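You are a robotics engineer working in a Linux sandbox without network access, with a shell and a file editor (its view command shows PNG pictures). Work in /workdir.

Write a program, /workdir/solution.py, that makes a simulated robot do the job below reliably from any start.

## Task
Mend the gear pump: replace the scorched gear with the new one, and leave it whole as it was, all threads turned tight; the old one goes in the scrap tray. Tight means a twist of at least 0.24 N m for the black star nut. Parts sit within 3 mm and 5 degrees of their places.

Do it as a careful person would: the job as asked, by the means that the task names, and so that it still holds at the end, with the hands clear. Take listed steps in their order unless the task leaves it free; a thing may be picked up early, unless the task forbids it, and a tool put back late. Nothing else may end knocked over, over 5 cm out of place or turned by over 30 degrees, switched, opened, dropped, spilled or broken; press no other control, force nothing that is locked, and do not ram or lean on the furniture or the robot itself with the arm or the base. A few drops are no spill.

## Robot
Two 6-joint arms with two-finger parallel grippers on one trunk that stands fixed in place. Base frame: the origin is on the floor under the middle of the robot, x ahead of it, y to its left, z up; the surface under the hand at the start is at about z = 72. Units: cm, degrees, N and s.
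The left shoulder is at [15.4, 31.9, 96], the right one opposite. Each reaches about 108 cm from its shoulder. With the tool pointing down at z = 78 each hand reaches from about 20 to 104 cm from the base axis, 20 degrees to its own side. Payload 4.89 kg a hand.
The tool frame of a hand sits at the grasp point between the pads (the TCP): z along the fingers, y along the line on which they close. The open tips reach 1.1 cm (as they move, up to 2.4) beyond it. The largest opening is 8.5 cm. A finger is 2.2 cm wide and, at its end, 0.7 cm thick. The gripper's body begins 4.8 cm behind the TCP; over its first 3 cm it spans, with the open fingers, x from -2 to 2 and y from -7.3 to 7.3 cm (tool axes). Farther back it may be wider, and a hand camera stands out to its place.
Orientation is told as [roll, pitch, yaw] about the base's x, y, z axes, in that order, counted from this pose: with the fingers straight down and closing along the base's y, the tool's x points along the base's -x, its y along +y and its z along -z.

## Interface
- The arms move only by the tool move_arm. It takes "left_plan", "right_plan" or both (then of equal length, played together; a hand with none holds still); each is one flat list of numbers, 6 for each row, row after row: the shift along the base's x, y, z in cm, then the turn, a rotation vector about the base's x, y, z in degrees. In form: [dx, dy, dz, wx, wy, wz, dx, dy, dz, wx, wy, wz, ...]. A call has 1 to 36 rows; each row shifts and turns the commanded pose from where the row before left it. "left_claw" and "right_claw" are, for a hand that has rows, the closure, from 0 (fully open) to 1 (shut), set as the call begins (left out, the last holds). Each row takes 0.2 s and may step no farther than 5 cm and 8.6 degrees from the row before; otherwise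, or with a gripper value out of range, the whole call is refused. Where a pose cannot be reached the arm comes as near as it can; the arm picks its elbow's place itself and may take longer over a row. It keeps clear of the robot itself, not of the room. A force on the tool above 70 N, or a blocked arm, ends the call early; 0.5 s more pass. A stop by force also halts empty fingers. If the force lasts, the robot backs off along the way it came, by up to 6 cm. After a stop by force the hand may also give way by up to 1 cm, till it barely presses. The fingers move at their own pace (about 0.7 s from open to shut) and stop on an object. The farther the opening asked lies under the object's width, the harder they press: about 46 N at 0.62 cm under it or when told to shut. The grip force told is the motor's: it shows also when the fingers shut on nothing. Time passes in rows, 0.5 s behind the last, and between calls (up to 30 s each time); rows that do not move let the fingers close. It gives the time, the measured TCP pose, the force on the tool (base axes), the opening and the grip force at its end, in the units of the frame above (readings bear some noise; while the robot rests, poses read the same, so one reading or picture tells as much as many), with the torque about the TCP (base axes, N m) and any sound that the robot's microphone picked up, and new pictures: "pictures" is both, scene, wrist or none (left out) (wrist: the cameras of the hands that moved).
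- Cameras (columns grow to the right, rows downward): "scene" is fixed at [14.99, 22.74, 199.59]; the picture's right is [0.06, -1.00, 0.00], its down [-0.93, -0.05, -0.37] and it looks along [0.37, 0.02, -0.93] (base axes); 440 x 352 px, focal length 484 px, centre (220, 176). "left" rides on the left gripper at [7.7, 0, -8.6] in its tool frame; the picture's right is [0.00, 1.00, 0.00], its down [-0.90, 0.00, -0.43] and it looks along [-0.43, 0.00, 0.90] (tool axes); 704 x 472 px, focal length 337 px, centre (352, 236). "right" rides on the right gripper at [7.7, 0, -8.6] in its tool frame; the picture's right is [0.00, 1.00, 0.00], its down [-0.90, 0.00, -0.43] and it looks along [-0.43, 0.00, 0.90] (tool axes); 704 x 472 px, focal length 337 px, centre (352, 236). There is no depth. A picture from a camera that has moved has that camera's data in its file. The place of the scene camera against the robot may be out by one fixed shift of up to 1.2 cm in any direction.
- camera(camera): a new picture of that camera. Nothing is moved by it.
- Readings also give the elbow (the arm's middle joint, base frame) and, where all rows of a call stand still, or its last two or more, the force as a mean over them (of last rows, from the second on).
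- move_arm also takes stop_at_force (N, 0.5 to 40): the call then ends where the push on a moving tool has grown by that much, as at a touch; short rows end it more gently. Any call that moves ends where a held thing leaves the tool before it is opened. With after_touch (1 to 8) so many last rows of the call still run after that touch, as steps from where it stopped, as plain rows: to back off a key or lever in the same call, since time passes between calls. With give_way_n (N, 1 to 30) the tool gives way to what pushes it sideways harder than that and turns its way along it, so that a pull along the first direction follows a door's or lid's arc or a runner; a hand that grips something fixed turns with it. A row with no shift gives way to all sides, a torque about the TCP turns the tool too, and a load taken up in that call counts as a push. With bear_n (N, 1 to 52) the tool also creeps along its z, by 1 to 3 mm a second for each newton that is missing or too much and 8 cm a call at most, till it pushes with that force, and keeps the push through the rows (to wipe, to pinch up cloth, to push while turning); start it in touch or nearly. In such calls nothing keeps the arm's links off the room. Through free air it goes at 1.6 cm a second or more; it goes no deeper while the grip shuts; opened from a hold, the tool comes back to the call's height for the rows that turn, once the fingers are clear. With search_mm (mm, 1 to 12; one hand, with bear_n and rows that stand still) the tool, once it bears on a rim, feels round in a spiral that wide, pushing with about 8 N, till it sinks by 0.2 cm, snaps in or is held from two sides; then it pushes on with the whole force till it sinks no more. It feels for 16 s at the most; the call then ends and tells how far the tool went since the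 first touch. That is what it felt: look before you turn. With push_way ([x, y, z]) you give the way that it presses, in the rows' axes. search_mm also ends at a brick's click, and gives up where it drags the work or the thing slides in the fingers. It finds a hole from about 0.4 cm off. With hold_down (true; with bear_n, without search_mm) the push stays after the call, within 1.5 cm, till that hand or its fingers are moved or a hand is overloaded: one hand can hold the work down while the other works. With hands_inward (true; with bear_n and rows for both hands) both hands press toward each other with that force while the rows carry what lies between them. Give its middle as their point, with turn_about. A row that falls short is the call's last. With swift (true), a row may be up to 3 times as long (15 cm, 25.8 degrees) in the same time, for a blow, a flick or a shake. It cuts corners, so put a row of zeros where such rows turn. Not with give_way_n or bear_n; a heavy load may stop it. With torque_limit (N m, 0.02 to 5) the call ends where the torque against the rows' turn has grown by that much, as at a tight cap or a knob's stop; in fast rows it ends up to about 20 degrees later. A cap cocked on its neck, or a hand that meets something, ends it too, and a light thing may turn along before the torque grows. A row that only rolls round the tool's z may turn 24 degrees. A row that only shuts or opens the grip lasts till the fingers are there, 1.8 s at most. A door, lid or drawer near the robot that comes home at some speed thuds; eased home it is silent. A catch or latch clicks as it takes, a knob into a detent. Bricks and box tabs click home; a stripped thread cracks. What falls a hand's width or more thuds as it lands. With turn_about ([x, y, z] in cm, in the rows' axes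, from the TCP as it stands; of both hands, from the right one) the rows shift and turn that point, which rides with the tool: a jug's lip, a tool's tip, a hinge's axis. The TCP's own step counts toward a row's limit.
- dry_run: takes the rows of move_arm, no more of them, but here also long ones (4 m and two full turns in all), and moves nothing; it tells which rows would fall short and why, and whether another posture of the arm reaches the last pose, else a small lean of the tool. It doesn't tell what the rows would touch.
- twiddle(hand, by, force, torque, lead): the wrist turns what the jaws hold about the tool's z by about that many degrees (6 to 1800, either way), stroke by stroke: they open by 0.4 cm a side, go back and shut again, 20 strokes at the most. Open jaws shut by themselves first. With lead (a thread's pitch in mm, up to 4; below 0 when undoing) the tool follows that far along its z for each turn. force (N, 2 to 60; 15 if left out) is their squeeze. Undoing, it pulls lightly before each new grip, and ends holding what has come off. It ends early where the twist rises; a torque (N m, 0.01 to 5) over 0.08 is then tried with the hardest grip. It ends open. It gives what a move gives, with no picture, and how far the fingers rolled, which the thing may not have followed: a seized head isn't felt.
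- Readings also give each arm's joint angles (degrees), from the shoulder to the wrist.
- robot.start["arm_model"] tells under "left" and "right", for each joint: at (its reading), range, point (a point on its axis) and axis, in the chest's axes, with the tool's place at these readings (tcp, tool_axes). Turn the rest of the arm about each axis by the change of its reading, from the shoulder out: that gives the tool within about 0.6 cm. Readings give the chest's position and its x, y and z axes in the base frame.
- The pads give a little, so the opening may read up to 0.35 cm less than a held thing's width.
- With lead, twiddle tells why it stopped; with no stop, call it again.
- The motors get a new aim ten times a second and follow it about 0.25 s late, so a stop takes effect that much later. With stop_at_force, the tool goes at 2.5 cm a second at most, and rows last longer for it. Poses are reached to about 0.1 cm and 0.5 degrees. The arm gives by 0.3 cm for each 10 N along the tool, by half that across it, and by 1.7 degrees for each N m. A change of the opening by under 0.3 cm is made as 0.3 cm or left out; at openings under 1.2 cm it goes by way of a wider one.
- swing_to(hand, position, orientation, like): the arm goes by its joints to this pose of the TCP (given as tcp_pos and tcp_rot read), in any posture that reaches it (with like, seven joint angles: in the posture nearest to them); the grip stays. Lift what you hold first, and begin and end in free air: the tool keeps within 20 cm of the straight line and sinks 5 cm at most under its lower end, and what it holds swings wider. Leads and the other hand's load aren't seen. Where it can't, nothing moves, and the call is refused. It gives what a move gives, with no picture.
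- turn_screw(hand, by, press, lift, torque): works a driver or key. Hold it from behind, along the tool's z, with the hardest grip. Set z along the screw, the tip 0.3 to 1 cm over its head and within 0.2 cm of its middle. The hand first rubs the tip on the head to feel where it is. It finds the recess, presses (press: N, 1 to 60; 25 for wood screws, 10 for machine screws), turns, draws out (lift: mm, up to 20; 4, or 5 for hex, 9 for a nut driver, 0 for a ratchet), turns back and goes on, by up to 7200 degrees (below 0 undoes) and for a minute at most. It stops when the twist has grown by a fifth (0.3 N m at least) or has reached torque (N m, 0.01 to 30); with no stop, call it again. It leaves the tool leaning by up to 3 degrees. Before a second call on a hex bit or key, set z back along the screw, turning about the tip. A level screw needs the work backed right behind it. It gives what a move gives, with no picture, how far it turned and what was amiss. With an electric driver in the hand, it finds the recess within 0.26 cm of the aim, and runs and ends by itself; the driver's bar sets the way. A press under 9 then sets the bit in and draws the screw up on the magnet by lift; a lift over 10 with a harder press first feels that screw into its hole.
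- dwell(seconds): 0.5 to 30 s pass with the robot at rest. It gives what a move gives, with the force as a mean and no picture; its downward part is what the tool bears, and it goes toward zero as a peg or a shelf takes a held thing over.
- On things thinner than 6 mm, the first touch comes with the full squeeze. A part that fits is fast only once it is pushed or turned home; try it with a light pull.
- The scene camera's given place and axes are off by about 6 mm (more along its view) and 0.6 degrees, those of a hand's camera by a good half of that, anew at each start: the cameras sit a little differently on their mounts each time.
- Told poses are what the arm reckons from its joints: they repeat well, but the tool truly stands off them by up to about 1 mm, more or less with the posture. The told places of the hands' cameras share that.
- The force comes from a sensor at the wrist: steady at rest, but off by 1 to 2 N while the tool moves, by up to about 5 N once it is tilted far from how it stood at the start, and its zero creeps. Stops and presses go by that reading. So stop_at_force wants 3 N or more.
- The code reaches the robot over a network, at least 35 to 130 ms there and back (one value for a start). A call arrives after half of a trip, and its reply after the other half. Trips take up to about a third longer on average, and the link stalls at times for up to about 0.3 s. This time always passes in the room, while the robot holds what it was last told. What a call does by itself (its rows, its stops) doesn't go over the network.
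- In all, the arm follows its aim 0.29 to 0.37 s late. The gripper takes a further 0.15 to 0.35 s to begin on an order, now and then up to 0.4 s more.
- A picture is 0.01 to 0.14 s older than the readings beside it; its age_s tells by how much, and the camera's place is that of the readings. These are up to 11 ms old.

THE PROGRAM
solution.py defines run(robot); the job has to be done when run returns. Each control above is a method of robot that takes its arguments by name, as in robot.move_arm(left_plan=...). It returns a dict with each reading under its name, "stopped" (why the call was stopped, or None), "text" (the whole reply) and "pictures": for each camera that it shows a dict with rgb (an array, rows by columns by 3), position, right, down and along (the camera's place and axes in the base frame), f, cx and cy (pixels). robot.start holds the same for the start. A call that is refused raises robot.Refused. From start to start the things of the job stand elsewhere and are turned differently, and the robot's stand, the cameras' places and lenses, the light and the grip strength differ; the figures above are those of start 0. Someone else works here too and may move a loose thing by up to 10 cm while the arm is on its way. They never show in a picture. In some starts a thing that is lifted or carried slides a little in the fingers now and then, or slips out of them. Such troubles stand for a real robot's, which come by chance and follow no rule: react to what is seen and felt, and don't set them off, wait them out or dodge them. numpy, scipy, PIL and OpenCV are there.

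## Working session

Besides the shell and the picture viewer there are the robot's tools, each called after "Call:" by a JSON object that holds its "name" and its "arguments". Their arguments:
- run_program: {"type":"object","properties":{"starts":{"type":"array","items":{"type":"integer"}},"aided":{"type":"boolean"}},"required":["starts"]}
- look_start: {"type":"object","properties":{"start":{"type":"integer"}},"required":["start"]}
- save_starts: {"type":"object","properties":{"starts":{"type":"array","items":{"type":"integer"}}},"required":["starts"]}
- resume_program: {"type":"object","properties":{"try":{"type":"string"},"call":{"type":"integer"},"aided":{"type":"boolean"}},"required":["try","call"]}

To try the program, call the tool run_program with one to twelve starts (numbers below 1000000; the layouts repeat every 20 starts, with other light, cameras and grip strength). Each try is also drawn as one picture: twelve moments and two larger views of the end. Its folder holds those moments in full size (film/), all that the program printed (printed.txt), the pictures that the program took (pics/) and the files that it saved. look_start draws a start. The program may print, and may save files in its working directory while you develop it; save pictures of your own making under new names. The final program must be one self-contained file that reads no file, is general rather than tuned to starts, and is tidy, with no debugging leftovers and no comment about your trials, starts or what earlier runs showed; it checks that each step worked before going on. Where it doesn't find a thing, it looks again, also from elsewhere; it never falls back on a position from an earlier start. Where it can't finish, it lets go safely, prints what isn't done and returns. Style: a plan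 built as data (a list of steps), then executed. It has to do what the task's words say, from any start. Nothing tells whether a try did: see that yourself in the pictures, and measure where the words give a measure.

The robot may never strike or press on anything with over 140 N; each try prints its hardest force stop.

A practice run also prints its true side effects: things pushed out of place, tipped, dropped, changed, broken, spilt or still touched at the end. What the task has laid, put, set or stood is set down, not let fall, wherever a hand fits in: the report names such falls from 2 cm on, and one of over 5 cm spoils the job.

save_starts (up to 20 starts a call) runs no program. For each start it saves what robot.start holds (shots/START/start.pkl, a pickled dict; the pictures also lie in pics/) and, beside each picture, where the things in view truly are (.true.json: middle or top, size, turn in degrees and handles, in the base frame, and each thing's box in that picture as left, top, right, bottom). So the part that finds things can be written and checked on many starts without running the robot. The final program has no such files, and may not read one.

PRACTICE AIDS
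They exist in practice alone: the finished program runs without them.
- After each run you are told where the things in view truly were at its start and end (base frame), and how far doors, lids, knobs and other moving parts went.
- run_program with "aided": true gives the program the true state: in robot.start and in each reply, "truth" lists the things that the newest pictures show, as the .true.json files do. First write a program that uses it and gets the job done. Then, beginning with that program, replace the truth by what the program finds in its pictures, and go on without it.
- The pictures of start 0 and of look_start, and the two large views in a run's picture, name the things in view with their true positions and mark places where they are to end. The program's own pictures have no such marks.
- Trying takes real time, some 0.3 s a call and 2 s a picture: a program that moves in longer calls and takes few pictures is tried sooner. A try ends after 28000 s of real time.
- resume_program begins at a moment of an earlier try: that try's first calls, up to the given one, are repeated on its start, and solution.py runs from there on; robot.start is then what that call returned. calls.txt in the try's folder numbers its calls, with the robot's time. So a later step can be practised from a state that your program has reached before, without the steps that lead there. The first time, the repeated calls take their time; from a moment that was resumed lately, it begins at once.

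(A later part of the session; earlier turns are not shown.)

```bash
cd /workdir; cat src/p3_arm.py; sed -n 1,330p src/p4_job.py
```

```text
# ---------------------------------------------------------------- moving


class Trouble(Exception):
    """A step did not work out; it may be tried again."""


class Blocked(Trouble):
    """The arm itself has met something; that way is not tried again."""


def rows_between(origin, goal, step, angle):
    """Straight rows from one place and turn to another. The last row is short, which makes the arm land exactly."""
    shift, swing = np.subtract(goal, origin)
    count = int(max(1, np.ceil(np.linalg.norm(shift) / step), np.ceil(np.linalg.norm(swing) / angle)))
    shares = list(np.linspace(0, 1, count + 1))
    long = max(np.linalg.norm(shift) / 0.3, np.linalg.norm(swing) / 1.5) / count
    if long > 1.6:
        shares.insert(-1, 1 - 1 / (count * long))
    turns = Rotation.from_euler("xyz", [origin[1] + share * swing for share in shares], degrees=True)
    return np.c_[np.outer(np.diff(shares), shift), (turns[1:] * turns[:-1].inv()).as_rotvec(degrees=True)]


class Arm:
    """One arm. It keeps track of the commanded pose, from which the robot counts its rows."""

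    WIDEST = 8.5
    ROLL_RANGE = 160.0
    SHOULDER = (15.4, 31.9)  # of the left arm; close under it, the hand would meet the trunk

    def __init__(self, robot, side):
        self.robot, self.side, self.reply = robot, side, robot.start
        self.place = self.turn = None
        self.reach = {}  # what the dry runs have told since the last move
        self.adopt()

    def read(self, key):
        return np.array(self.reply[f"{self.side}_{key}"], float)

    @property
    def hand(self):
        """The measured pose of the TCP, with z pointing up while the fingers point down."""
        return pose(self.read("tcp_pos"), self.read("tcp_rot"))

    @property
    def gap(self):
        return float(self.read("finger_gap"))

    @property
    def yaw_range(self):
        """The yaws between which the wrist can roll while the fingers point down."""
        shoulder = self.read("joint angles")[0]
        return -self.ROLL_RANGE - shoulder, self.ROLL_RANGE - shoulder

    def adopt(self):
        """Count from the measured pose from now on."""
        self.place, self.turn = self.read("tcp_pos"), self.read("tcp_rot")
        joints = self.read("joint angles")
        wound = joints[6] - joints[0]
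        self.turn[2] = wound + wrap(self.turn[2] - wound)

    def play(self, rows, gap=None, **options):
        """Play rows; returns why they were stopped, or None."""
        self.reach = {}
        rows = np.diff(np.round(np.cumsum(rows, axis=0), 2), axis=0, prepend=0)  # the robot counts in hundredths
        if gap is not None:
            options[f"{self.side}_claw"] = float(1 - gap / self.WIDEST)
        for first in range(0, len(rows), 36):
            options[f"{self.side}_plan"] = np.ravel(rows[first:first + 36]).astype(float).tolist()
            try:
                self.reply = self.robot.move_arm(**options)
            except self.robot.Refused as refusal:
                self.adopt()
                raise Trouble(f"a move was refused ({refusal})") from refusal
            if self.reply["stopped"]:
                self.adopt()
                break
        return self.reply["stopped"]

    def move(self, place=None, turn=None, step=4.0, angle=7.5, **options):
        """Move to a pose; returns why the move was stopped, or None."""
        origin = self.place, self.turn
        self.place = self.place if place is None else np.array(place, float)
        self.turn = self.turn if turn is None else np.array(turn, float)
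        stopped = self.play(rows_between(origin, (self.place, self.turn), step, angle), **options)
        if "blocked" in str(stopped):
            self.play(rows_between((self.place, self.turn), origin, 2.0, 4.0))
            self.adopt()
            raise Blocked(stopped)
        return stopped

    def go(self, place=None, turn=None, **options):
        """Move through free air, and check the arrival."""
        stopped = self.move(place, turn, **options)
        if stopped:
            raise Trouble(f"a move was stopped ({stopped})")
        off = self.read("tcp_pos") - self.place
        if np.linalg.norm(off) > 1.5:
            self.adopt()
            raise Trouble("a pose is out of reach")
        if np.linalg.norm(off[:2]) > 0.3:
            goal, self.place = self.place, self.place + off * (1, 1, 0)
            self.move(goal, stop_at_force=12)

    def land(self, place, turn):
        """Come to a pose by a short slanting step, which the arm follows best, and correct what is left."""
        for _ in range(3):
            self.go(np.add(place, (0.22, 0.22, 0.1)), turn, step=2.0)
            self.go(place, turn)
            off, skew = self.read("tcp_pos") - place, wrap(self.read("tcp_rot") - turn)
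            if np.abs(off[:2]).max() < 0.045 and np.abs(skew).max() < 0.45:
                break
            self.place = self.place + off * (0.7, 0.7, 0)
            self.turn = self.turn + np.where(np.abs(skew) < 0.45, 0, 0.7 * skew)

    def feel(self, place, force, step=0.3):
        """Go gently to a place; returns whether something was touched on the way."""
        turn = self.turn
        touched = bool(self.move(place, step=step, stop_at_force=force))
        self.turn = turn
        return touched

    def lower(self, z, force, step=0.2):
        """Go straight down to a height; returns whether something was touched on the way."""
        x, y, _ = self.place
        touched = self.feel((x, y, z), force, step)
        self.place[:2] = x, y
        return touched

    def roll(self, yaw, lead=0.0, angle=20.0, **options):
        """Roll the upright hand to a yaw while following a thread; returns why it was stopped, or None."""
        by = yaw - self.turn[2]
        count = int(max(1, np.ceil(abs(by) / angle)))
        self.place, self.turn = self.place + (0, 0, lead * by / 360), self.turn + (0, 0, by)
        return self.play([(0, 0, lead * by / 360 / count, 0, 0, by / count)] * count, **options)

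    def set_gap(self, gap):
        self.play([np.zeros(6)], gap)

    def reaches(self, hand):
        """Whether the arm can come down to a pose of the hand, and a little beyond."""
        place, turn = hand[:3, 3], turn_of(hand)
        key = tuple(np.rint([*place / 2, *turn / 10]))
        if key not in self.reach and np.linalg.norm(place[:2] - self.SHOULDER) > 19:
            way = [(self.place, self.turn), (place + (0, 0, 12), (0, 0, turn[2])), (place + (0, 0, 12), turn),
                   (place - (0, 0, 1), turn), (place - (2, 0, 1), turn)]
            rows = np.vstack([rows_between(*leg, 99, 90) for leg in zip(way, way[1:])])
            self.reach[key] = "short" not in self.robot.dry_run(**{f"{self.side}_plan": rows.ravel().tolist()})["text"]
        return self.reach.get(key, False)


# ---------------------------------------------------------------- the job

BENCH_Z = 72.0  # about; the pictures of the pump give the exact height
GOOD, LOOSE = 0.5, 0.35  # agreement from which a large thing, or a part in any attitude, counts as seen
BLUE, RED, WOOD = (215, 22, 0.28), (0, 14, 0.4), (30, 16, 0.16)
IN_HOLDER, IN_TRAY, JUST_ABOVE = upright(0, 0, 1.0), upright(0, 0, 0.4), upright(0, 0, 0.1)
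BY_THE_TEETH = (3.6, (0.8, 2.4))  # a gear's width there, and between which heights
PITCH = 0.125  # of the studs' thread
SEATED_TWIST, TIGHT_TWIST, PROOF_TWIST = 0.25, 0.5, 0.34
REST = (30, -62, 106)  # of the right hand
LOOKOUTS = [(38, 22, 112), (38, 2, 112), (38, 42, 112), (52, 22, 112), (30, 12, 108)]
CALIBRATION_VIEWS = [((0, 0, 20), (0, 0, 0)), ((0, 3, 16), (0, 25, 0)), ((0, -2, 16), (0, -15, 0)),
                     ((0, 0, 16), (0, 0, 90)), ((0, 0, 16), (0, 0, -90))]
SURVEY_VIEWS = [((-4, 14, 34), (0, 15, 0)), ((-4, -14, 34), (0, 15, 0)), ((2, 0, 36), (0, 25, 0)),
                ((14, -7, 34), (0, 22, 0)), ((14, 11, 34), (0, 22, 0))]
GEAR_VIEWS = [(0, 0, -90), (0, 0, 0), (0, 15, 0)]
PROBES = [(0, 0), (0, 0), *[(r * np.cos(a), r * np.sin(a)) for r, count in ((0.11, 6), (0.22, 10))
                            for a in np.linspace(0, 2 * np.pi, count, endpoint=False)]]


@dataclass
class Part:
    """A thing that is handled."""
    name: str
    shape: Shape
    frame: Wireframe
    size: tuple  # half its length, half its width, its height
    width: float  # between the pads
    opening: float  # of the jaws around it
    band: tuple  # heights between which the pads hold it
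    grasp: float  # height of the TCP
    seat: np.ndarray = None  # its pose on the pump
    entry: float = 0.0  # height above the seat at which it first meets the pump
    place: np.ndarray = None  # its pose when last seen; None while that is unknown
    spot: np.ndarray = None  # the pose that is kept free for it on the bench
    doubtful: bool = False  # whether it may lie otherwise than its pose tells, even upside down
    fallen: bool = False  # whether it has yet to be taken up after a fall

    @property
    def flat(self):
        return self.shape.period == 180

    @property
    def waist(self):
        return sum(self.band) / 2

    @property
    def good(self):
        """The agreement from which it counts as seen."""
        return 0.55 if self.flat else 0.42

    @property
    def parking(self):
        """Where it is best put down, counted from the pump: heavy parts off its ends, light ones out of their way."""
        return [(-3, 19), (-3, -19)] if self.flat else [(14, 6)]

    @property
    def tips(self):
        """The angles from upright at which it can lie at rest."""
        return (0, 32, 117) if self.shape is GEAR else (0, 90, 180)

    @property
    def solid(self):
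        return (0, 0, *self.size[:2], 0.6, 0, self.size[2])

    @property
    def level(self):
        return tilt_of(self.place) < 0.2

    def fits(self, hand, width, band):
        """Whether the pads get hold of it from a pose in its own frame, while the rest of the hand stays off it."""
        core = (0, 0, self.size[0] - 0.6, 3, 0, *band) if self.flat else post(0, 0.6, *band)
        pads = moved(hand, cloud((0, 0, 1.1, 0, 0, -finger_reach(width), 0), 0.2))
        points = moved(hand, hand_points(width + 0.5))
        return distance_to(core, pads).min() < -0.3 and all(
            distance_to(solid, points).min() > 0.1 for solid in [*self.shape.solids, (*self.solid[:6], self.band[0])])


@dataclass
class Grasp:
    """A way to take a part. Only from a plain one can it be fitted; after any other it is put down first."""
    hand: np.ndarray
    opening: float
    width: float
    plain: bool = False
    rest: np.ndarray = None  # how the part is put down, counted from its spot
    yaw: float = 0.0  # of the hand as it does so
    lying: np.ndarray = None  # the part's pose, rolled so that the jaws shut along its y
    cost: float = 0.0


def all_parts():
    nut = (NUT, LOOSE_NUT, (1.7, 1.7, 2.1), 3.25, 4.6, (0.9, 2.1), 3.2)
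    gear = (GEAR, LOOSE_GEAR, (1.9, 1.9, 5.0), 1.2, 3.5, (2.4, 5.0), 5.2)
    cover = (COVER, LOOSE_COVER, (5.8, 2.6, 2.6), 5.2, 7.4, (0, 2.2), 2.6)
    plate = (PLATE, LOOSE_PLATE, (6.0, 2.9, 0.8), 5.8, 7.4, (0, 0.8), 2.15)
    return {part.name: part for part in (
        Part("wear plate", *plate, upright(0, 0, PLATE_Z), STUD_Z - PLATE_Z),
        Part("cover", *cover, upright(0, 0, COVER_Z), STUD_Z - COVER_Z),
        Part("first nut", *nut, upright(-STUD_X, 0, NUT_Z), 1.3),
        Part("second nut", *nut, upright(STUD_X, 0, NUT_Z), 1.3),
        Part("scorched gear", *gear),
        Part("new gear", *gear, entry=PLATE_Z - GEAR_Z))}


class Scene:
    """What is known of the bench and the things on it, and where that leaves room for the hand."""

    def __init__(self, arm):
        self.arm = arm
        self.parts = all_parts()
        self.bench_z = BENCH_Z
        self.pump = self.tray = self.holder = self.bench = None

    def obstacles(self, but=None, spots=False):
        """Pose and solid of every known thing but one part, and on request of the spots that are kept free."""
        things = [(self.pump, [BASE, *BODY, *STUDS, *SHAFTS]), (self.tray, TRAY_WALLS), (self.holder, HOLDER.solids[:1])]
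        for part in self.parts.values():
            if part is not but:
                things += [(part.place, [part.solid]), (part.spot if spots else None, [part.solid])]
        return [(where, solid) for where, solids in things if where is not None for solid in solids]

    def clearance(self, part, points, spots=False):
        """How far each point is from the nearest known thing but this part."""
        return np.min([distance_to(solid, moved(np.linalg.inv(where), points))
                       for where, solid in self.obstacles(part, spots)], axis=0)

    def highest(self, but):
        return max(moved(where, cloud(solid, 99))[:, 2].max() for where, solid in self.obstacles(but))

    def in_open_air(self, hand, points):
        """Whether points of the hand keep off whatever stands round the bare bench, and the arm behind it too."""
        depth = self.bench.beyond(points)
        doubtful = points[points[:, 2] - self.bench_z < 3 * (depth - 1)] * (1, 1, 0) + (0, 0, self.bench_z + 0.4)
        return ((self.clearance(None, doubtful) < 4).all() and hand[0, 2] > -0.45
                and moved(hand, (0, 0, WRIST_Z))[1] < max(self.tray[1, 3], self.holder[1, 3]) + 3)

    def could_lie(self, part, poses, slack):
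        """At which of many poses a part could rest: on the bench or near a thing, in neither, and not in its twin."""
        rim = part.frame.hull
        points = (rim @ poses[:, :3, :3].transpose(0, 2, 1) + poses[:, None, :3, 3]).reshape(-1, 3)
        apart = np.minimum(self.clearance(part, points), points[:, 2] - self.bench_z).reshape(len(poses), len(rim))
        middles = poses[:, :3] @ (0, 0, part.waist, 1)
        possible = (np.abs(apart.min(axis=1) - 1.3) < 1.3 + slack) & (middles[:, 0] > self.bench.front - 2)
        for twin in self.parts.values():
            if twin is not part and twin.shape is part.shape and twin.place is not None:
                possible &= np.linalg.norm(middles - moved(twin.place, (0, 0, part.waist)), axis=1) > 2
        return possible

    def levelled(self, part, found):
        """A fitted pose, made exact if the part stands level on the bench, in the holder or on the pump."""
        if part.shape is PLATE and found[2, 2] < 0:
            found = found @ part.frame.flip
        if tilt_of(found) < (3 if part.flat else 8):
            x, y, z = found[:3, 3]
            if part.shape is NUT and np.linalg.norm((x, y) - moved(self.pump, part.seat[:3, 3])[:2]) < 0.4:
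                return upright(x, y, z, turn_of(found)[2])
            for height in (0, IN_HOLDER[2, 3], GEAR_Z) if part.shape is GEAR else (0, part.seat[2, 3]):
                if abs(z - self.bench_z - height) < 0.28:
                    return upright(x, y, self.bench_z + height, turn_of(found)[2])
        return found

    def on_pump(self, part):
        x, y, z = moved(np.linalg.inv(self.pump) @ part.place, (0, 0, part.waist))
        return abs(x) < 7 and abs(y) < 4 and z > 5

    def off_seat(self, part):
        """How far an upright part is beside its seat, and how far above it."""
        shift = part.place[:3, 3] - moved(self.pump, part.seat[:3, 3])
        return (np.linalg.norm(shift[:2]) if part.level else np.inf), shift[2]

    def on_stud(self, part):
        return part.shape is NUT and self.off_seat(part)[0] < 0.4

    def seated(self, part):
        beside, above = self.off_seat(part)
        return beside < 0.25 and abs(above) < 0.3

    def in_tray(self, part):
        x, y, z = moved(np.linalg.inv(self.tray) @ part.place, (0, 0, part.size[2] / 2))
        return abs(x) < 5.5 and abs(y) < 4 and z < 3.5

    # ---- room for the hand

    def usual_yaw(self, part):
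        return 0.0 if part.shape is NUT else wrap(turn_of(self.pump)[2] + 90, 180) - 90

    def is_free(self, part, spot, spots):
        """Whether a pose on the bench is bare, leaves room for the hand, and is within the arm's reach."""
        ground = moved(spot, cloud((0, 0, part.size[0] + 1.5, part.opening / 2 + 1.5, 0, 0.3, 0.3), 0.7))
        if not self.bench.is_bare(ground).all() or self.clearance(part, ground, spots).min() < 1.3:
            return False
        hand = spot @ upright(0, 0, part.grasp)
        points = moved(hand, hand_points(part.opening))
        return self.clearance(part, points, spots).min() > 1 and self.in_open_air(hand, points) and self.arm.reaches(hand)

    def free_spots(self, part):
        """Poses on the bench, some way apart, at which a part can be put down; those kept for others come last."""
        given = [] if part.spot is None or not self.is_free(part, part.spot, True) else [part.spot]
        yield from given
        shifts = sorted(product(range(-30, 31, 2), range(-34, 35, 2)),
                        key=lambda shift: np.hypot(*np.subtract(part.parking, shift).T).min())
        for spots, (x, y) in product((True, False), shifts):
            spot = upright(self.pump[0, 3] + x, self.pump[1, 3] + y, self.bench_z, self.usual_yaw(part))
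            if all(np.linalg.norm(spot - other) > 5 for other in given) and self.is_free(part, spot, spots):
                given.append(spot)
                yield spot

    def keep_spot(self, part):
        part.spot = next(self.free_spots(part), None)
        if part.spot is None:
            raise Trouble(f"there is no room to put the {part.name} down")

    def has_room(self, part, hand, grasp):
        """Whether the hand can come to a pose along its own axis and shut there, touching nothing else."""
        low, high = self.arm.yaw_range
        if tilt_of(hand) > 56 or not low < turn_of(hand)[2] < high:
            return False
        stages = [(grasp.width, 0), (grasp.opening, 0), (grasp.opening, 2), (grasp.opening, 4)]
        points = moved(hand, np.vstack([hand_points(gap) + (0, 0, back) for gap, back in stages]))
        return (points[:, 2].min() > self.bench_z and self.clearance(part, points).min() > 0.1
                and self.in_open_air(hand, points))

    def plain_grasp(self, part):
        """The grasp from straight above at the middle of a level part."""
        yaw = usual = self.usual_yaw(part)
        if part.flat:
            yaw += wrap(turn_of(part.place)[2] - usual, 180)
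            yaw += 180 * (yaw < self.arm.yaw_range[0])
        return Grasp(upright(*moved(part.place, (0, 0, part.grasp)), yaw), part.opening, part.width, True, np.eye(4), usual)

    def is_handy(self, part):
        """Whether a part lies so that it can be taken with the plain grasp."""
        if not part.level:
            return False
        grasp = self.plain_grasp(part)
        return self.on_stud(part) or (part.shape is GEAR and self.on_pump(part)) or self.has_room(part, grasp.hand, grasp)

    def other_grasps(self, part, lying, leans=(0, 20, 37, 45, 53)):
        """The ways to take a part that lies at a pose, across its y or, if that stands up, across its z."""
        (length, across, third), holds = lying[:3, :3].T, [(part.width, part.band)] + [BY_THE_TEETH] * (part.shape is GEAR)
        if abs(across[2]) > 0.75:
            across, third, holds = third, across, [(part.size[2], (0, part.size[2]))]
        for y, (width, band) in product((across, -across), holds):
            z = np.array([0, 0, 1]) - y[2] * y
            z, base = z / np.linalg.norm(z), np.eye(4)
            base[:3, :3] = np.column_stack([np.cross(y, z), y, z])
            square = wrap(-np.degrees(np.arctan2(length @ z, length @ base[:3, 0])), 90)
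            shifts = np.arange(-3, 4) * 1.5 if part.flat else (0, 0.4, 0.8)
            for lean, shift, back in product({square, *leans, *np.negative(leans)}, shifts, np.arange(6) / 5):
                hand = base @ pose((0, 0, 0), (0, lean, 0))
                up = hand[:3, 2]
                hand[:3, 3] = (moved(lying, (0, 0, sum(band) / 2)) + (part.grasp - part.waist) * up
                               + shift * np.copysign(1, up @ length) * length + back * np.copysign(1, up @ third) * third)
                for play in (1.8, 0.9) if part.fits(np.linalg.inv(lying) @ hand, width, band) else ():
                    cost = (3 * abs(shift) / part.size[0] + abs(lean - square) / 20 + abs(lean) / 45 + 3 * back - play / 2
                            + abs(turn_of(hand)[2] - self.usual_yaw(part)) / 180)
                    grasp = Grasp(hand, width + play, width, lying=lying, cost=cost)
                    if self.has_room(part, hand, grasp):
                        yield grasp
                        break

    def rests(self, part, spot, tip):
        """The poses in which a part can lie on a spot, tipped by an angle."""
        for spin, side in product(range(0, 360, 180 if part.flat and not tip else 90), SIDES if tip else (1,)):
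            rest = pose((0, 0, 0), (0, side * tip, spin))
            rest[:3, 3] -= *moved(rest, part.frame.middle)[:2], moved(rest, part.frame.points)[:, 2].min()
            yield spot @ rest

    def leads_on(self, part, spot, rest):
        """Whether a part that lies at a pose on a spot can be taken and put down there nearer to upright."""
        nearer = [other for tip in part.tips if tip < tilt_of(rest) - 1 for other in self.rests(part, spot, tip)]
        return not nearer or any(
            self.has_room(part, JUST_ABOVE @ other @ np.linalg.inv(rest) @ grasp.hand, grasp) and self.arm.reaches(grasp.hand)
            for grasp in self.other_grasps(part, rest, (20, 45)) for other in nearer)

    def choose_grasp(self, part):
        """The plain grasp, or else one that lets the part be put down upright, or so that the next one gets it further."""
        if self.is_handy(part):
            return self.plain_grasp(part)
        level = np.degrees(np.arctan2(part.place[2, 1], part.place[2, 0]))
        rolls = [0] if part.flat else [level] if abs(part.place[2, 2]) < 0.9 else level + np.arange(0, 180, 30)
        grasps = [grasp for roll in rolls for grasp in self.other_grasps(part, part.place @ upright(0, 0, 0, roll))]
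        grasps.sort(key=lambda grasp: grasp.cost)
        spots = list(islice(self.free_spots(part), 20)) if grasps else []
        for tip, spot in product(part.tips, spots):
            rests = list(self.rests(part, spot, tip))
            for grasp in grasps:
                hands = [(rest, rest @ np.linalg.inv(grasp.lying) @ grasp.hand) for rest in rests]
                for rest, hand in sorted(hands, key=lambda pair: abs(turn_of(pair[1])[2] - turn_of(grasp.hand)[2])):
                    if not self.has_room(part, JUST_ABOVE @ hand, grasp):
                        continue
                    if not self.leads_on(part, spot, rest):
                        rests = [other for other in rests if other is not rest]
                    elif self.arm.reaches(grasp.hand) and self.arm.reaches(hand):
                        part.spot, grasp.yaw = spot, turn_of(hand)[2]
                        grasp.rest = np.linalg.inv(spot) @ rest @ np.linalg.inv(grasp.lying) @ part.place
                        return grasp
        return None


class Job(Scene):
    """The looking and handling that the steps are made of, and the steps themselves."""

    def __init__(self, robot):
        super().__init__(Arm(robot, "left"))
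        self.robot = robot
        self.rng = np.random.default_rng(0)
        self.mount = np.zeros(6)
        self.first_views = None  # of the bench, before anything was touched
        self.at_a_loss = False  # whether the last survey, from the usual places, did not show what was sought
        self.held = self.grasp = self.grip = None  # the part in the hand, how it was taken, and its pose in the hand
        self.aloft = False  # whether the hand alone bears that part

    # ---- looking

    def look(self):
        picture = self.robot.camera(camera="left")["pictures"]["left"]
        view = View(picture, self.mount, self.arm.hand, self.arm.gap)
        if self.bench is not None:
            view.screens.append((BODY, self.pump))
        return view

    def spot_by_colour(self, view, shape, colour, z, radius, near, within):
        """The best match of a shape standing on the bench, among the patches of its colour at a height."""
        fits = [locate(view, shape, upright(x, y, self.bench_z), radius, cell=0.2)
                for x, y, _ in patches(view, colour, self.bench_z + z) if np.hypot(x - near[0], y - near[1]) < within]
        return max(fits, key=lambda fit: fit[1], default=(None, 0.0))

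    def find_pump(self):
```

```bash
cd /workdir; sed -n 331,833p src/p4_job.py
```

```text
        for place in LOOKOUTS:
            self.arm.go(place, (0, 10, 0), gap=Arm.WIDEST)
            pump, score = self.spot_by_colour(self.look(), WHOLE_PUMP, BLUE, 0.8, 7, (0, 0), 110)
            if score > GOOD:
                self.pump = pump
                return
        raise Trouble("the pump is not to be seen")

    def measure_pump(self):
        """See the pump from several sides, and fit its pose together with the camera's mount."""
        self.find_pump()
        views = []
        for shift, turn in CALIBRATION_VIEWS:
            self.arm.go(moved(self.pump, shift), turn)
            views.append(self.look())
            if len(views) == 1:
                self.pump, _ = locate(views[0], WHOLE_PUMP, self.pump, 2.5, 10)

        def layout(x):
            for view in views:
                view.set_mount(x[:6])
            return [(view, WHOLE_PUMP, upright(*x[6:])) for view in views]

        x = refine(layout, [0] * 6 + [*self.pump[:3, 3], turn_of(self.pump)[2]],
                   [0.3] * 3 + [0.35] * 3 + [1, 1, 1, 3], (16, 12, 8, 6, 4, 3, 2, 1.5, 1.5))
        if min(view.agreement(shape, where)[0] for view, shape, where in layout(x)) < GOOD:
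            raise Trouble("the views of the pump do not agree")
        self.mount, self.pump, self.bench_z = x[:6], upright(*x[6:]), x[8]
        for part in self.parts.values():
            if part.seat is not None:
                part.place = self.pump @ part.seat

    def survey(self):
        """Look over the bench, from other places after a failure, and note where the tray and the holder stand."""
        views, tray, holder = [], (self.tray, GOOD), (self.holder, 0.78)
        middle, stray = self.pump[:3, 3], self.rng.uniform((0, -4, -5), (4, 4, 0)) * self.at_a_loss
        self.at_a_loss = not self.at_a_loss
        for shift, turn in SURVEY_VIEWS:
            self.travel(middle + shift + stray, turn, gap=Arm.WIDEST)
            views.append(self.look())
            tray = max(tray, self.spot_by_colour(views[-1], TRAY, RED, 2.0, 4, middle, 40), key=lambda fit: fit[1])
            holder = max(holder, self.spot_by_colour(views[-1], HOLDER, WOOD, 1.8, 3, middle, 40), key=lambda fit: fit[1])
        self.tray, self.holder = tray[0], holder[0]
        return views

    def map_bench(self):
        """Map the bare bench, and choose a spot on it for each part that has to come off."""
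        self.first_views = self.survey()
        if self.tray is None or self.holder is None:
            raise Trouble("the tray or the gear's holder is not to be seen")
        self.bench, self.at_a_loss = Bench(self.pump[:3, 3], self.first_views), False
        self.parts["new gear"].place = self.holder @ IN_HOLDER
        for part in self.parts.values():
            if part.seat is not None:
                self.keep_spot(part)

    def find_tray(self):
        for shift, pitch in [((2, 0, 27), 5), ((2, 0, 30), 22), ((-4, -8, 30), 15)]:
            self.travel(self.tray[:3, 3] + shift, (0, pitch, 0))
            tray, score = self.spot_by_colour(self.look(), TRAY, RED, 2.0, 4, self.tray[:3, 3], 20)
            if score > GOOD:
                self.tray = tray
                return
        raise Trouble("the scrap tray is not to be seen")

    def inspect_gears(self):
        """Tell which gear in the open pump is the scorched one."""
        for turn in GEAR_VIEWS:
            self.travel(moved(self.pump, (0, 0, 16)), turn)
            view = self.look()
            seats = [upright(side * SHAFT_X, 0, GEAR_Z) for side in SIDES]
            fits = [locate(view, GEAR, self.pump @ seat, 0.3) for seat in seats]
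            brown = [redness(view, where) for where, _ in fits]
            if min(score for _, score in fits) > self.parts["scorched gear"].good and abs(brown[0] - brown[1]) > 0.06:
                scorched = int(np.argmax(brown))
                self.parts["scorched gear"].place = fits[scorched][0]
                self.parts["new gear"].seat = seats[scorched]
                return
        raise Trouble("the scorched gear cannot be told from the other")

    def inspect_pocket(self):
        """See that the pocket is empty, and how the new gear has to be turned to mesh with the other."""
        gear = self.parts["new gear"]
        x = gear.seat[0, 3]
        for turn in GEAR_VIEWS:
            self.travel(moved(self.pump, (0, 0, 16)), turn)
            view = self.look()
            other, score = locate(view, GEAR, self.pump @ upright(-x, 0, GEAR_Z), 0.3)
            if score > GOOD and view.agreement(OPEN_PUMP, self.pump)[0] > GOOD:
                gear.seat = upright(x, 0, GEAR_Z, GEAR.period / 2 - turn_of(np.linalg.inv(self.pump) @ other)[2])
                return
        raise Trouble("the drive gear is not to be seen")

    def see_nut(self, nut):
        """Note how high a nut stands on its stud; returns whether it is there."""
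        view, seat, rise = self.look(), self.pump @ nut.seat, 0.4
        eye = view.camera[:3, 3]
        for radius in (1.0, 0.3):
            found, score = locate(view, NUT, seat @ upright(0, 0, rise), radius)
            ray = moved(found, (0, 0, 2.1)) - eye
            rise = eye[2] + ray[2] * ((seat[:2, 3] - eye[:2]) @ ray[:2]) / (ray[:2] @ ray[:2]) - 2.1 - seat[2, 3]
        if score > nut.good:
            nut.place = upright(*moved(seat, (0, 0, rise)), turn_of(found)[2])
        return score > nut.good

    def look_down_on(self, part):
        """Hover over a level part with open jaws and note where exactly it is; returns whether it is there."""
        hand = self.plain_grasp(part).hand
        self.travel(hand[:3, 3] + (0, 0, 6), turn_of(hand), gap=part.opening)
        if self.on_stud(part):
            return self.see_nut(part)
        found, score = locate(self.look(), part.shape, part.place, 2.0, 15 if part.flat else 180)
        if score > part.good + 0.07:
            part.place = found
        return score > part.good + 0.07

    def look_round(self, part, guess):
        """See a part slantwise from three sides and note how it lies; returns whether it is there."""
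        middle = moved(guess, (0, 0, part.waist))
        views, z = [], max(middle[2] + 12, self.highest(None) + 2.5)
        for yaw in (0, 115, -125):
            for back in (9, 6, 3, 0):
                hand = upright(*middle[:2], z, yaw) @ upright(-back, 0, 0)
                if self.in_open_air(hand, moved(hand, hand_points(Arm.WIDEST))) and self.arm.reaches(hand):
                    self.travel(hand[:3, 3], (0, 0, yaw), gap=Arm.WIDEST)
                    views.append(self.look())
                    break
        if len(views) < 2:
            return False
        fits = self.make_out(part, views, self.places_round(middle, (-4, -4), (4, 4), 30000), [guess])
        if not fits or fits[0][1] < LOOSE:
            return False
        flipped = [fits[0][0] @ part.frame.flip @ upright(0, 0, 0, part.shape.period * k / 4) for k in range(1 if part.flat else 4)]
        found, _ = max([fits[0], *(fit_freely(views, part.frame, start) for start in flipped)], key=lambda fit: fit[1])
        part.place, part.doubtful = self.levelled(part, found), False
        return True

    def make_out(self, part, views, places, hints):
        """The likeliest poses of a part among the things that are known, each with its support."""
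        for view in views:
            view.screens[1:] = [([solid], where) for where, solid in self.obstacles(part) if solid[6] - solid[5] > 1]
        return locate_loose(views, part.frame, places, hints, partial(self.could_lie, part), self.rng)

    def places_round(self, middle, low, high, count):
        """Random places between two corners, counted from a middle: on the bench, or on something that stands there."""
        heights = self.bench_z + self.rng.choice([0, 0, 2.5, STUD_Z], count) * self.rng.random(count)
        return np.c_[middle[:2] + self.rng.uniform(low, high, (count, 2)), heights]

    def search_for(self, part):
        """Survey the bench for a part that has been moved or has fallen: the likeliest poses."""
        views, places = self.survey(), self.places_round(self.pump[:3, 3], (-21, -32), (21, 40), 600000)
        for view, earlier in zip(views, self.first_views):
            view.compare(earlier, self.bench_z)
            places = places[~view.is_stale(places) | (self.rng.random(len(places)) < 0.45)]
        hints = [] if part.seat is None else [self.pump @ part.seat]
        hints += [self.holder @ IN_HOLDER] * (part.name == "new gear")
        return [found for found, score in self.make_out(part, views, places, hints) if score > LOOSE - 0.13]

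    def find(self, part):
        """See where exactly a part is."""
        if part.place is not None and not part.doubtful and self.is_handy(part) and self.look_down_on(part):
            return
        if part.place is None or not self.look_round(part, part.place):
            if not any(self.look_round(part, guess) for guess in self.search_for(part)):
                raise Trouble(f"the {part.name} is not to be seen")
        self.at_a_loss = False
        if self.is_handy(part):
            self.look_down_on(part)

    # ---- handling

    def travel(self, place, turn, gap=None):
        """Go to a pose by way of a height at which hand and load clear everything, and come down with care."""
        arm, load = self.arm, hand_points(0)
        if self.held:
            load = np.vstack([hand_points(self.grasp.width), moved(self.grip, cloud(self.held.solid, 99))])
        turns = [np.multiply(either, share) for either in (arm.turn, turn) for share in (0, 0.5, 1)]
        clear = self.highest(self.held) - min(moved(pose((0, 0, 0), each), load)[:, 2].min() for each in turns) + 0.9
        if np.linalg.norm(arm.place[:2] - place[:2]) > 0.5 or np.abs(turn - arm.turn).max() > 5:
            if arm.place[2] < clear:
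                arm.go((*arm.place[:2], clear), step=3.0)
            above = (*place[:2], max(clear, place[2]))
            if max(np.hypot(*arm.turn[:2]), np.hypot(*turn[:2])) > 26:
                arm.go(None, (0, 0, arm.turn[2]), angle=5.0)
                arm.go(above, (0, 0, turn[2]))
                arm.go(above, turn, angle=3.0)
            arm.go(above, turn, step=4.8, gap=gap)
        if place[2] < min(clear, arm.place[2]) - 0.1:
            arm.go(place, turn, step=0.5, gap=gap, stop_at_force=12)
        elif gap is not None or np.linalg.norm(arm.place - place) > 0.05:
            arm.go(place, turn, gap=gap)

    def hand_pose(self, goal, yaw):
        """Place and turn of the hand that put the held part at a goal, with the yaw nearest to the one given."""
        period = self.held.shape.period
        spin = wrap(yaw - turn_of(goal @ np.linalg.inv(self.grip))[2]) if self.grasp.plain else 0
        if self.held.shape is not NUT:
            spin = period * round(spin / period)
        hand = goal @ upright(0, 0, 0, spin) @ np.linalg.inv(self.grip)
        turn = turn_of(hand)
        turn[2] = yaw + wrap(turn[2] - yaw)
        return hand[:3, 3], turn

    def pick(self, part):
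        """Shut the jaws on a part that has just been seen."""
        grasp = self.choose_grasp(part)
        if grasp is None:
            raise Trouble(f"the fingers cannot get at the {part.name}")
        place, turn, grip = grasp.hand[:3, 3], turn_of(grasp.hand), np.linalg.inv(grasp.hand) @ part.place
        self.travel(moved(grasp.hand, (0, 0, 5)), turn, gap=grasp.opening)
        if self.arm.feel(place, 6, step=0.4):
            raise Trouble(f"the fingers met something on their way to the {part.name}")
        if grasp.plain:
            found, score = locate(self.look(), part.shape, part.place, 0.6, 4 if part.flat else 8)
            if score < part.good or np.linalg.norm(found[:2, 3] - place[:2]) > 0.35:
                raise Trouble(f"the {part.name} is not between the fingers")
            x, _, z = moved(np.linalg.inv(self.arm.hand), found[:3, 3])
            grip = upright(x, 0, z, 0 if part.flat else turn_of(found)[2] - turn[2])
        self.held, self.grasp, self.grip = part, grasp, grip
        self.arm.set_gap(0)
        self.check_held()

    def holds(self):
        return abs(self.arm.gap - self.grasp.width) < 0.5

    def check_held(self):
        if not self.holds():
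            raise Trouble(f"the {self.held.name} is not in the hand")

    def see_grip(self):
        """Note how the part sits in the hand now; returns whether that could be seen."""
        self.check_held()
        grip, score = locate_in_hand(self.look(), self.held.shape if self.grasp.plain else self.held.frame, self.grip)
        if score > self.held.good - 0.07:
            self.grip = grip
        return score > self.held.good - 0.07

    def lift(self):
        """Draw the held part straight off what it sits on."""
        height = self.bench_z + STUD_Z + 0.3 - (self.arm.hand @ self.grip)[2, 3] if self.on_pump(self.held) else 2.0
        if self.arm.feel(self.arm.place + (0, 0, np.clip(height, 0.5, 4.6)), 20, step=0.5):
            raise Trouble(f"the {self.held.name} does not come away")
        self.aloft = True
        self.check_held()

    def release(self):
        """Open the jaws and draw the hand back along its axis."""
        self.held.fallen, self.held, self.aloft = False, None, False
        self.arm.set_gap(self.grasp.opening)
        self.arm.go(moved(pose(self.arm.place, self.arm.turn), (0, 0, 6)), step=1.5)

    def set_down(self, goal):
        """Carry the held part to a pose, lower it till it touches, and let go."""
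        part = self.held
        place, turn = self.hand_pose(goal, self.grasp.yaw)
        self.travel(place + (0, 0, 3), turn)
        self.see_grip()
        place, turn = self.hand_pose(goal, turn[2])
        self.arm.go(place + (0, 0, 3), turn, step=0.5, stop_at_force=12)
        if not (self.arm.lower(place[2] + 0.8, 5, step=0.5) or self.arm.lower(place[2] - 1.5, 4, step=0.15)):
            raise Trouble(f"the {part.name} meets nothing to rest on")
        self.check_held()
        if self.arm.place[2] > place[2] + 0.7 and self.see_grip():
            now, meant = (moved(where, cloud(part.solid, 99))[:, 2].min() for where in (self.arm.hand @ self.grip, goal))
            if now > meant + 0.7:
                self.bench.strike_off(moved(goal, cloud(part.solid, 0.2)))
                raise Trouble(f"something lies where the {part.name} was to go")
        part.place, part.doubtful = goal, not self.grasp.plain
        self.release()

    def insert(self, yaw, rest=0.0):
        """Lower the held part onto the pump till it is at most rest above its seat, trying round if it catches."""
        part = self.held
        seat = self.pump @ part.seat
        place, turn = self.hand_pose(seat, yaw)
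        self.travel(place + (0, 0, part.entry + 0.8), turn)
        for x, y in PROBES:
            if not self.see_grip():
                break
            place, turn = self.hand_pose(upright(x, y, 0) @ seat, turn[2])
            self.arm.land(place + (0, 0, part.entry + 0.5), turn)
            self.arm.lower(place[2] + rest - 0.45, 5)
            self.check_held()
            if self.arm.read("tcp_pos")[2] - place[2] < rest + 0.2:
                part.place, self.aloft = seat @ upright(0, 0, rest), False
                return
            self.arm.go((*self.arm.place[:2], place[2] + part.entry + 0.5), step=0.5)
        self.grasp.plain, self.grasp.rest = False, upright(0, 0, 0, turn_of(self.grip)[2])
        raise Trouble(f"the {part.name} needs a fresh grip")

    def recover(self):
        """Get into a state from which a step can begin again."""
        self.arm.play([np.zeros(6)] * 4)
        if self.held and not (self.aloft and self.holds()):
            if self.aloft or not self.grasp.plain:
                self.held.place, self.held.fallen = None, True
            self.held, self.aloft = None, False
            self.arm.set_gap(self.grasp.opening)
        if self.arm.place[2] < self.bench_z + 20:
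            self.arm.move(moved(pose(self.arm.place, self.arm.turn), (0, 0, 4)), step=1.0)
            if not self.held:
                self.arm.move((*self.arm.place[:2], self.bench_z + 24), step=3.0)

    def let_go(self):
        """Leave whatever is still in the hand resting on something, and draw back."""
        part = self.held
        if part:
            with suppress(Trouble):
                self.set_down(part.spot if self.on_pump(part) and part.spot is not None else part.place)
        if self.held:
            with suppress(Trouble):
                self.arm.lower(self.bench_z + 2, 5, step=0.5)
            self.aloft = False
        self.recover()

    # ---- the nuts

    def regrip(self, nut, rise, yaw):
        """Take the nut on its stud afresh, with the wrist wound to a yaw."""
        self.arm.set_gap(nut.opening)
        self.arm.roll(yaw, angle=22.0)
        self.arm.go(moved(self.pump @ nut.seat, (0, 0, nut.grasp + rise)), (0, 0, yaw))
        self.arm.set_gap(0)
        self.check_held()

    def nut_rise(self, nut):
        """Open the jaws and see how far the nut stands above its seat."""
        self.arm.set_gap(nut.opening)
        if not self.see_nut(nut):
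            raise Trouble(f"the {nut.name} is not on its stud")
        return self.off_seat(nut)[1]

    def caught(self):
        """Whether the thread holds the nut in the hand against a light pull."""
        before = self.arm.read("ft_force")[2]
        self.arm.move(self.arm.place + (0, 0, 0.3), step=0.15)
        if min(before, 0) - self.arm.read("ft_force")[2] < 3 and self.arm.read("ft_force")[2] > -4:
            return False
        self.arm.move(self.arm.place - (0, 0, 0.3), step=0.15)
        return True

    def unscrew(self, nut):
        low, high = self.arm.yaw_range
        rise = self.off_seat(nut)[1]
        for stroke in range(14):
            self.regrip(nut, rise, low)
            if self.arm.roll(high, PITCH, angle=22.0):
                raise Trouble(f"the {nut.name} does not turn")
            rise += PITCH * (high - low) / 360
            if rise > 0.6 and not self.caught():
                if self.arm.feel(self.arm.place + (0, 0, 1.2), 12, step=0.4):
                    raise Trouble(f"the {nut.name} is still on its thread")
                self.grip[:3, :3], self.grip[:2, 3] = np.eye(3), 0
                self.arm.roll(0)
                return
            if stroke % 2:
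                rise = self.nut_rise(nut)
        raise Trouble(f"the {nut.name} does not come off")

    def screw_down(self, nut):
        low, high = self.arm.yaw_range
        rise = self.off_seat(nut)[1]
        for _ in range(14):
            if rise > 0.6:
                self.arm.move(self.arm.place - (0, 0, 0.1))
            stopped = self.arm.roll(low, PITCH, angle=20.0 if rise > 0.25 else 10.0, torque_limit=SEATED_TWIST)
            rise = self.nut_rise(nut)
            if stopped and rise < 0.2:
                return
            self.regrip(nut, max(rise, 0.05), high)
        raise Trouble(f"the {nut.name} does not go down")

    # ---- the steps

    def clear_right_arm(self):
        right = Arm(self.robot, "right")
        right.go((*right.place[:2], max(right.place[2], REST[2])))
        right.go(REST, (0, 0, 0))

    def take_off(self, name):
        """Take a part off the pump and leave it lying handy on the bench."""
        part = self.parts[name]
        for _ in range(6):
            if not self.held:
                self.find(part)
                if self.is_handy(part) and not self.on_pump(part):
                    return
            self.keep_spot(part)
            if not self.held:
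                self.pick(part)
                if self.on_stud(part):
                    self.unscrew(part)
                self.lift()
            self.set_down(part.spot @ self.grasp.rest)
        raise Trouble(f"the {name} does not come to lie on the bench")

    def scrap(self, name):
        """Set a part down in the tray. If it has fallen in by itself, it is taken up again where that can be done."""
        part = self.parts[name]
        for _ in range(5):
            if not self.held:
                self.find(part)
                if self.in_tray(part) and not (part.fallen and self.choose_grasp(part)):
                    return
                self.pick(part)
                self.lift()
            if self.grasp.plain:
                self.find_tray()
            self.set_down(self.tray @ IN_TRAY if self.grasp.plain else part.spot @ self.grasp.rest)
        raise Trouble(f"the {name} does not get into the tray")

    def put_on(self, name):
        """Fetch a part and fit it to the pump."""
        part = self.parts[name]
        for _ in range(7):
            if not self.held:
                self.find(part)
                if self.seated(part) and not part.fallen:
                    return
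                self.pick(part)
                if not self.on_stud(part):
                    self.lift()
            if not self.grasp.plain:
                self.keep_spot(part)
                self.set_down(part.spot @ self.grasp.rest)
                continue
            if part.shape is not NUT:
                self.insert(self.usual_yaw(part))
            else:
                if self.aloft:
                    self.travel(moved(self.pump @ part.seat, (0, 0, part.grasp + 3.1)), (0, 0, 0))
                    self.arm.roll(self.arm.yaw_range[1])
                    self.insert(self.arm.turn[2], rest=0.8)
                self.screw_down(part)
            self.release()
        raise Trouble(f"the {name} does not come to sit in its place")

    def tighten(self, name):
        """Turn a nut till it resists firmly, and prove with a fresh grip that it holds the twist."""
        nut = self.parts[name]
        self.put_on(name)
        self.pick(nut)
        for _ in range(8):
            self.regrip(nut, 0, 70)
            self.arm.roll(-38, angle=3.0, torque_limit=TIGHT_TWIST)
            self.regrip(nut, 0, 70)
            if self.arm.roll(34, angle=2.0, torque_limit=PROOF_TWIST) and abs(self.nut_rise(nut)) < 0.2:
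                self.release()
                return
        raise Trouble(f"the {name} does not get tight")

    def withdraw(self):
        self.travel(self.pump[:3, 3] + (-3, 0, 24), (0, 0, 0), gap=Arm.WIDEST)
        if self.look().agreement(WHOLE_PUMP, self.pump)[0] < GOOD - 0.05:
            raise Trouble("the pump does not look whole")


PLAN = [
    ("move the right arm out of the way", Job.clear_right_arm),
    ("find and measure the pump", Job.measure_pump),
    ("map the bench", Job.map_bench),
    ("take off the first nut", Job.take_off, "first nut"),
    ("take off the second nut", Job.take_off, "second nut"),
    ("take off the cover", Job.take_off, "cover"),
    ("take off the wear plate", Job.take_off, "wear plate"),
    ("inspect the gears", Job.inspect_gears),
    ("put the scorched gear in the scrap tray", Job.scrap, "scorched gear"),
    ("inspect the empty pocket", Job.inspect_pocket),
    ("fit the new gear", Job.put_on, "new gear"),
    ("fit the wear plate", Job.put_on, "wear plate"),
    ("fit the cover", Job.put_on, "cover"),
    ("screw on the second nut", Job.put_on, "second nut"),
    ("screw on the first nut", Job.put_on, "first nut"),
    ("tighten the second nut", Job.tighten, "second nut"),
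    ("tighten the first nut", Job.tighten, "first nut"),
    ("withdraw and check the pump", Job.withdraw),
]


def carry_out(job, words, action, *arguments):
    """Do one step of the plan, beginning anew after trouble; returns whether it is done."""
    for _ in range(6):
        try:
            action(job, *arguments)
            return True
        except Trouble as trouble:
            print(f"Trouble with the step to {words}: {trouble}.")
            with suppress(Trouble):
                job.recover()
            if isinstance(trouble, Blocked):
                break
    return False


def run(robot):
    job = Job(robot)
    for number, step in enumerate(PLAN):
        if not carry_out(job, *step):
            with suppress(Trouble):
                job.let_go()
            print("Not done: " + "; ".join(words for words, *_ in PLAN[number:]) + ".")
            return
    print("The pump is mended.")
```

```bash
cd /workdir; cat dev/tail.py dev/build.py dev/ev.py; python dev/build.py; wc -l solution.py; cp -r src dev/src_ctx6; df -h /workdir | tail -1; du -sh runs
```

```text
# ======== DEV TAIL (not part of the final program) ========
import pickle as _pk, functools as _ft, time as _tm
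np.set_printoptions(suppress=True, precision=2, linewidth=250)
_log=open("log.txt","w",buffering=1); _S=dict(n=0,calls=0,depth=0,truth=[],job=None,prev={})
def _L(*a): print(" "*_S["depth"],*a,file=_log)
def _f(v):
    if isinstance(v,Part): return v.name
    if isinstance(v,Grasp): return f"G{_f(v.hand)} open{v.opening} plain={v.plain} rest{_f(v.rest)} yaw{v.yaw:.0f}"
    if isinstance(v,np.ndarray) and len(v)>50: return f"[{len(v)}]"
    if isinstance(v,np.random.Generator): return ""
    if isinstance(v,Shape): return [k for k,x in globals().items() if x is v][0]
    if isinstance(v,np.ndarray) and v.shape==(4,4): return f"<{v[:3,3]} {turn_of(v).round(1)}>"
    if isinstance(v,(tuple,list)): return "("+", ".join(_f(x) for x in v)+")"
    if isinstance(v,(float,np.floating)): return f"{v:.2f}"
    if isinstance(v,(Job,View)): return ""
    return str(v)[:90]
def _trace(fn,enter):
    @_ft.wraps(fn)
    def w(*a,**k):
        head=fn.__name__+"("+" ".join(_f(x) for x in a if not callable(x) or isinstance(x,Shape))+")"
        if enter: _L(">",head)
        _S["depth"]+=1; t=_tm.process_time(); q=_S.get("quiet"); _S["quiet"]=q or fn.__name__ in("locate_in_hand","locate_loose")
        try: r=fn(*a,**k)
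        except Exception as e: _S["depth"]-=1; _S["quiet"]=q; _L("!!",fn.__name__,repr(e)[:200]); raise
        _S["depth"]-=1; _S["quiet"]=q
        if not q and (r is not None or not enter): _L("=",head if not enter else fn.__name__,"->",_f(r),f"[{_tm.process_time()-t:.1f}s]" if _tm.process_time()-t>2 else "")
        return r
    return w
for _n,_v in list(vars(Job).items()):
    if callable(_v) and _n not in("__init__","look","usual_yaw","grasp_pose","hand_pose","check_held","holds","travel","see") and not _n.startswith(("is_","obst","clearance")): setattr(Job,_n,_trace(_v,True))
for _n in ("choose_grasp","keep_spot"): setattr(Scene,_n,_trace(getattr(Scene,_n),True))
PLAN=[(s[0],getattr(Job,s[1].__name__),*s[2:]) for s in PLAN]
for _n in [n for n in ("locate","locate_in_hand","redness","locate_loose","fit_freely") if n in globals()]: globals()[_n]=_trace(globals()[_n],False)
_NAMES={"first nut":"black star nut","second nut":"black star nut","cover":"gear pump cover","wear plate":"bronze wear plate"}
def _held(r):
    j=_S["job"]
    if not(j and j.held and r.get("truth") and "left_tcp_pos" in r): return ""
    H=pose(r["left_tcp_pos"],r["left_tcp_rot"]); c=[t for t in r["truth"] if t["name"]==_NAMES.get(j.held.name,j.held.name) and "centre" in t]
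    if not c: return "HELD unseen"
    t=min(c,key=lambda t:np.linalg.norm(t["centre"]-H[:3,3]))
    return f"HELD {moved(np.linalg.inv(H),t['centre'])} yaw {t['yaw']} tilt {t['tilt']}"
class _Robot:
    def __init__(s,r): s.r=r; s.start=r.start; s.Refused=r.Refused
    def __getattr__(s,name):
        def call(**k):
            r=getattr(s.r,name)(**k); _S["calls"]+=1
            if name=="camera":
                _S["n"]+=1; j=_S["job"]; p=dict(r["pictures"][k["camera"]]); p.update(truth=r.get("truth"),tcp=j.arm.read("tcp_pos"),rot=j.arm.read("tcp_rot"),gap=j.arm.gap,mount=j.mount,pump=j.pump,grip=j.grip,held=j.held and j.held.name)
                _pk.dump(p,open(f"v{_S['n']:03d}.pkl","wb")); _L(f"PIC v{_S['n']:03d} #{_S['calls']}")
                for t in r.get("truth") or []:
                    if "centre" in t and t["name"] in("wooden gear holder","scrap tray","gear pump leaflet"):
                        o=_S["prev"].get(t["name"]); _S["prev"][t["name"]]=t["centre"]
                        if o and np.linalg.norm(np.subtract(o,t["centre"]))>.3: _L("MOVED",t["name"],o,t["centre"])
            elif name!="dry_run":
                side="right" if "right_plan" in k else "left"
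                extra=[l[:160] for l in r["text"].split("\n") if not l.startswith(("left_","right_","chest","time_s","left joints","right joints"))]
                o=" ".join(f"{a[:6]}={_f(v)}" for a,v in k.items() if not a.endswith("plan"))
                _L(f"#{_S['calls']} t{r['time_s']:.0f} {name if name!='move_arm' else ''}{o} p{np.array(r[side+'_tcp_pos'])} r{np.array(r[side+'_tcp_rot'])} F{np.array(r[side+'_ft_force'])} Tz{r[side+'_torque'][2]} g{r[side+'_finger_gap']}/{r[side+'_grip_force']}",_held(r),*extra)
            return r
        return call
def _snap(j,tag):
    _S["snap"]=_S.get("snap",0)+1; _L(f"SNAP s{_S['snap']:02d} {tag} lastpic v{_S['n']:03d}")
    _pk.dump(dict(tag=tag,n=_S["n"],pump=j.pump,tray=j.tray,holder=j.holder,bench_z=j.bench_z,bench=vars(j.bench),yaw_range=j.arm.yaw_range,first=_S.get("first"),parts={k:(p.place,p.spot,p.seat) for k,p in j.parts.items()},truth=j.arm.reply.get("truth")),open(f"s{_S['snap']:02d}.pk","wb"))
def _wrap(cls,n,after):
    f=getattr(cls,n)
    def w(s,*a):
        if not after and not(n=="choose_grasp" and s.is_handy(a[0])): _snap(s,f"{n}:{a[0].name}")
        r=f(s,*a)
        if after: _S["first"]=_S["n"]
        return r
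    w.__name__=n; setattr(cls,n,w)
_wrap(Job,"search_for",0); _wrap(Scene,"choose_grasp",0); _wrap(Job,"map_bench",1)
PLAN=[(s[0],getattr(Job,s[1].__name__),*s[2:]) for s in PLAN]
_init=Job.__init__
def _init2(s,r): _S["job"]=s; _init(s,r)
Job.__init__=_init2
_run=run
def run(robot):
    try: _run(_Robot(robot))
    finally:
        j=_S["job"]; _L("END mount",j.mount,"pump",_f(j.pump)); _pk.dump((j.bench.bare,j.bench.corner) if j.bench else None,open("bench.pk","wb"))
import sys,glob
s="".join(open(f).read() for f in sorted(glob.glob('/workdir/src/p*.py'),key=lambda f:f.replace('_','!')))
if 'final' not in sys.argv: s+=open('/workdir/dev/tail.py').read()
for f in sys.argv[1:]:
    if f.endswith('.py'): s+=open(f).read()
open('/workdir/solution.py','w').write(s); compile(s,'solution.py','exec'); print(len(s.split('\n')),'lines')
import sys,glob,re
# ev.py glob : compact event list after the first trouble/drop
for d in sorted(glob.glob('/workdir/runs/'+sys.argv[1])):
    print('==',d[-11:]); last=None;n=0
    for l in open(d+'/log.txt'):
        if re.search(r'INJ|= locate_loose|= choose_grasp -> .*plain=False|MOVED',l) or ('!!' in l and not l.startswith('  ')) :
            l=re.sub(r' +',' ',l.strip()); l=re.sub(r'; the commanded pose.*','',l).replace('np.float64','').replace('(, , ) ','')
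            l=re.sub(r'LOOSE_(\w+) \[.*\) -> ',r'\1 ',l)
            if l!=last: print(' ',l[:170]); n+=1
            last=l
            if n>int(sys.argv[2]) if len(sys.argv)>2 else 0: break
1684 lines
1683 solution.py
/dev/vda        252G  5.0G   77G   7% /
3.5G	runs
```

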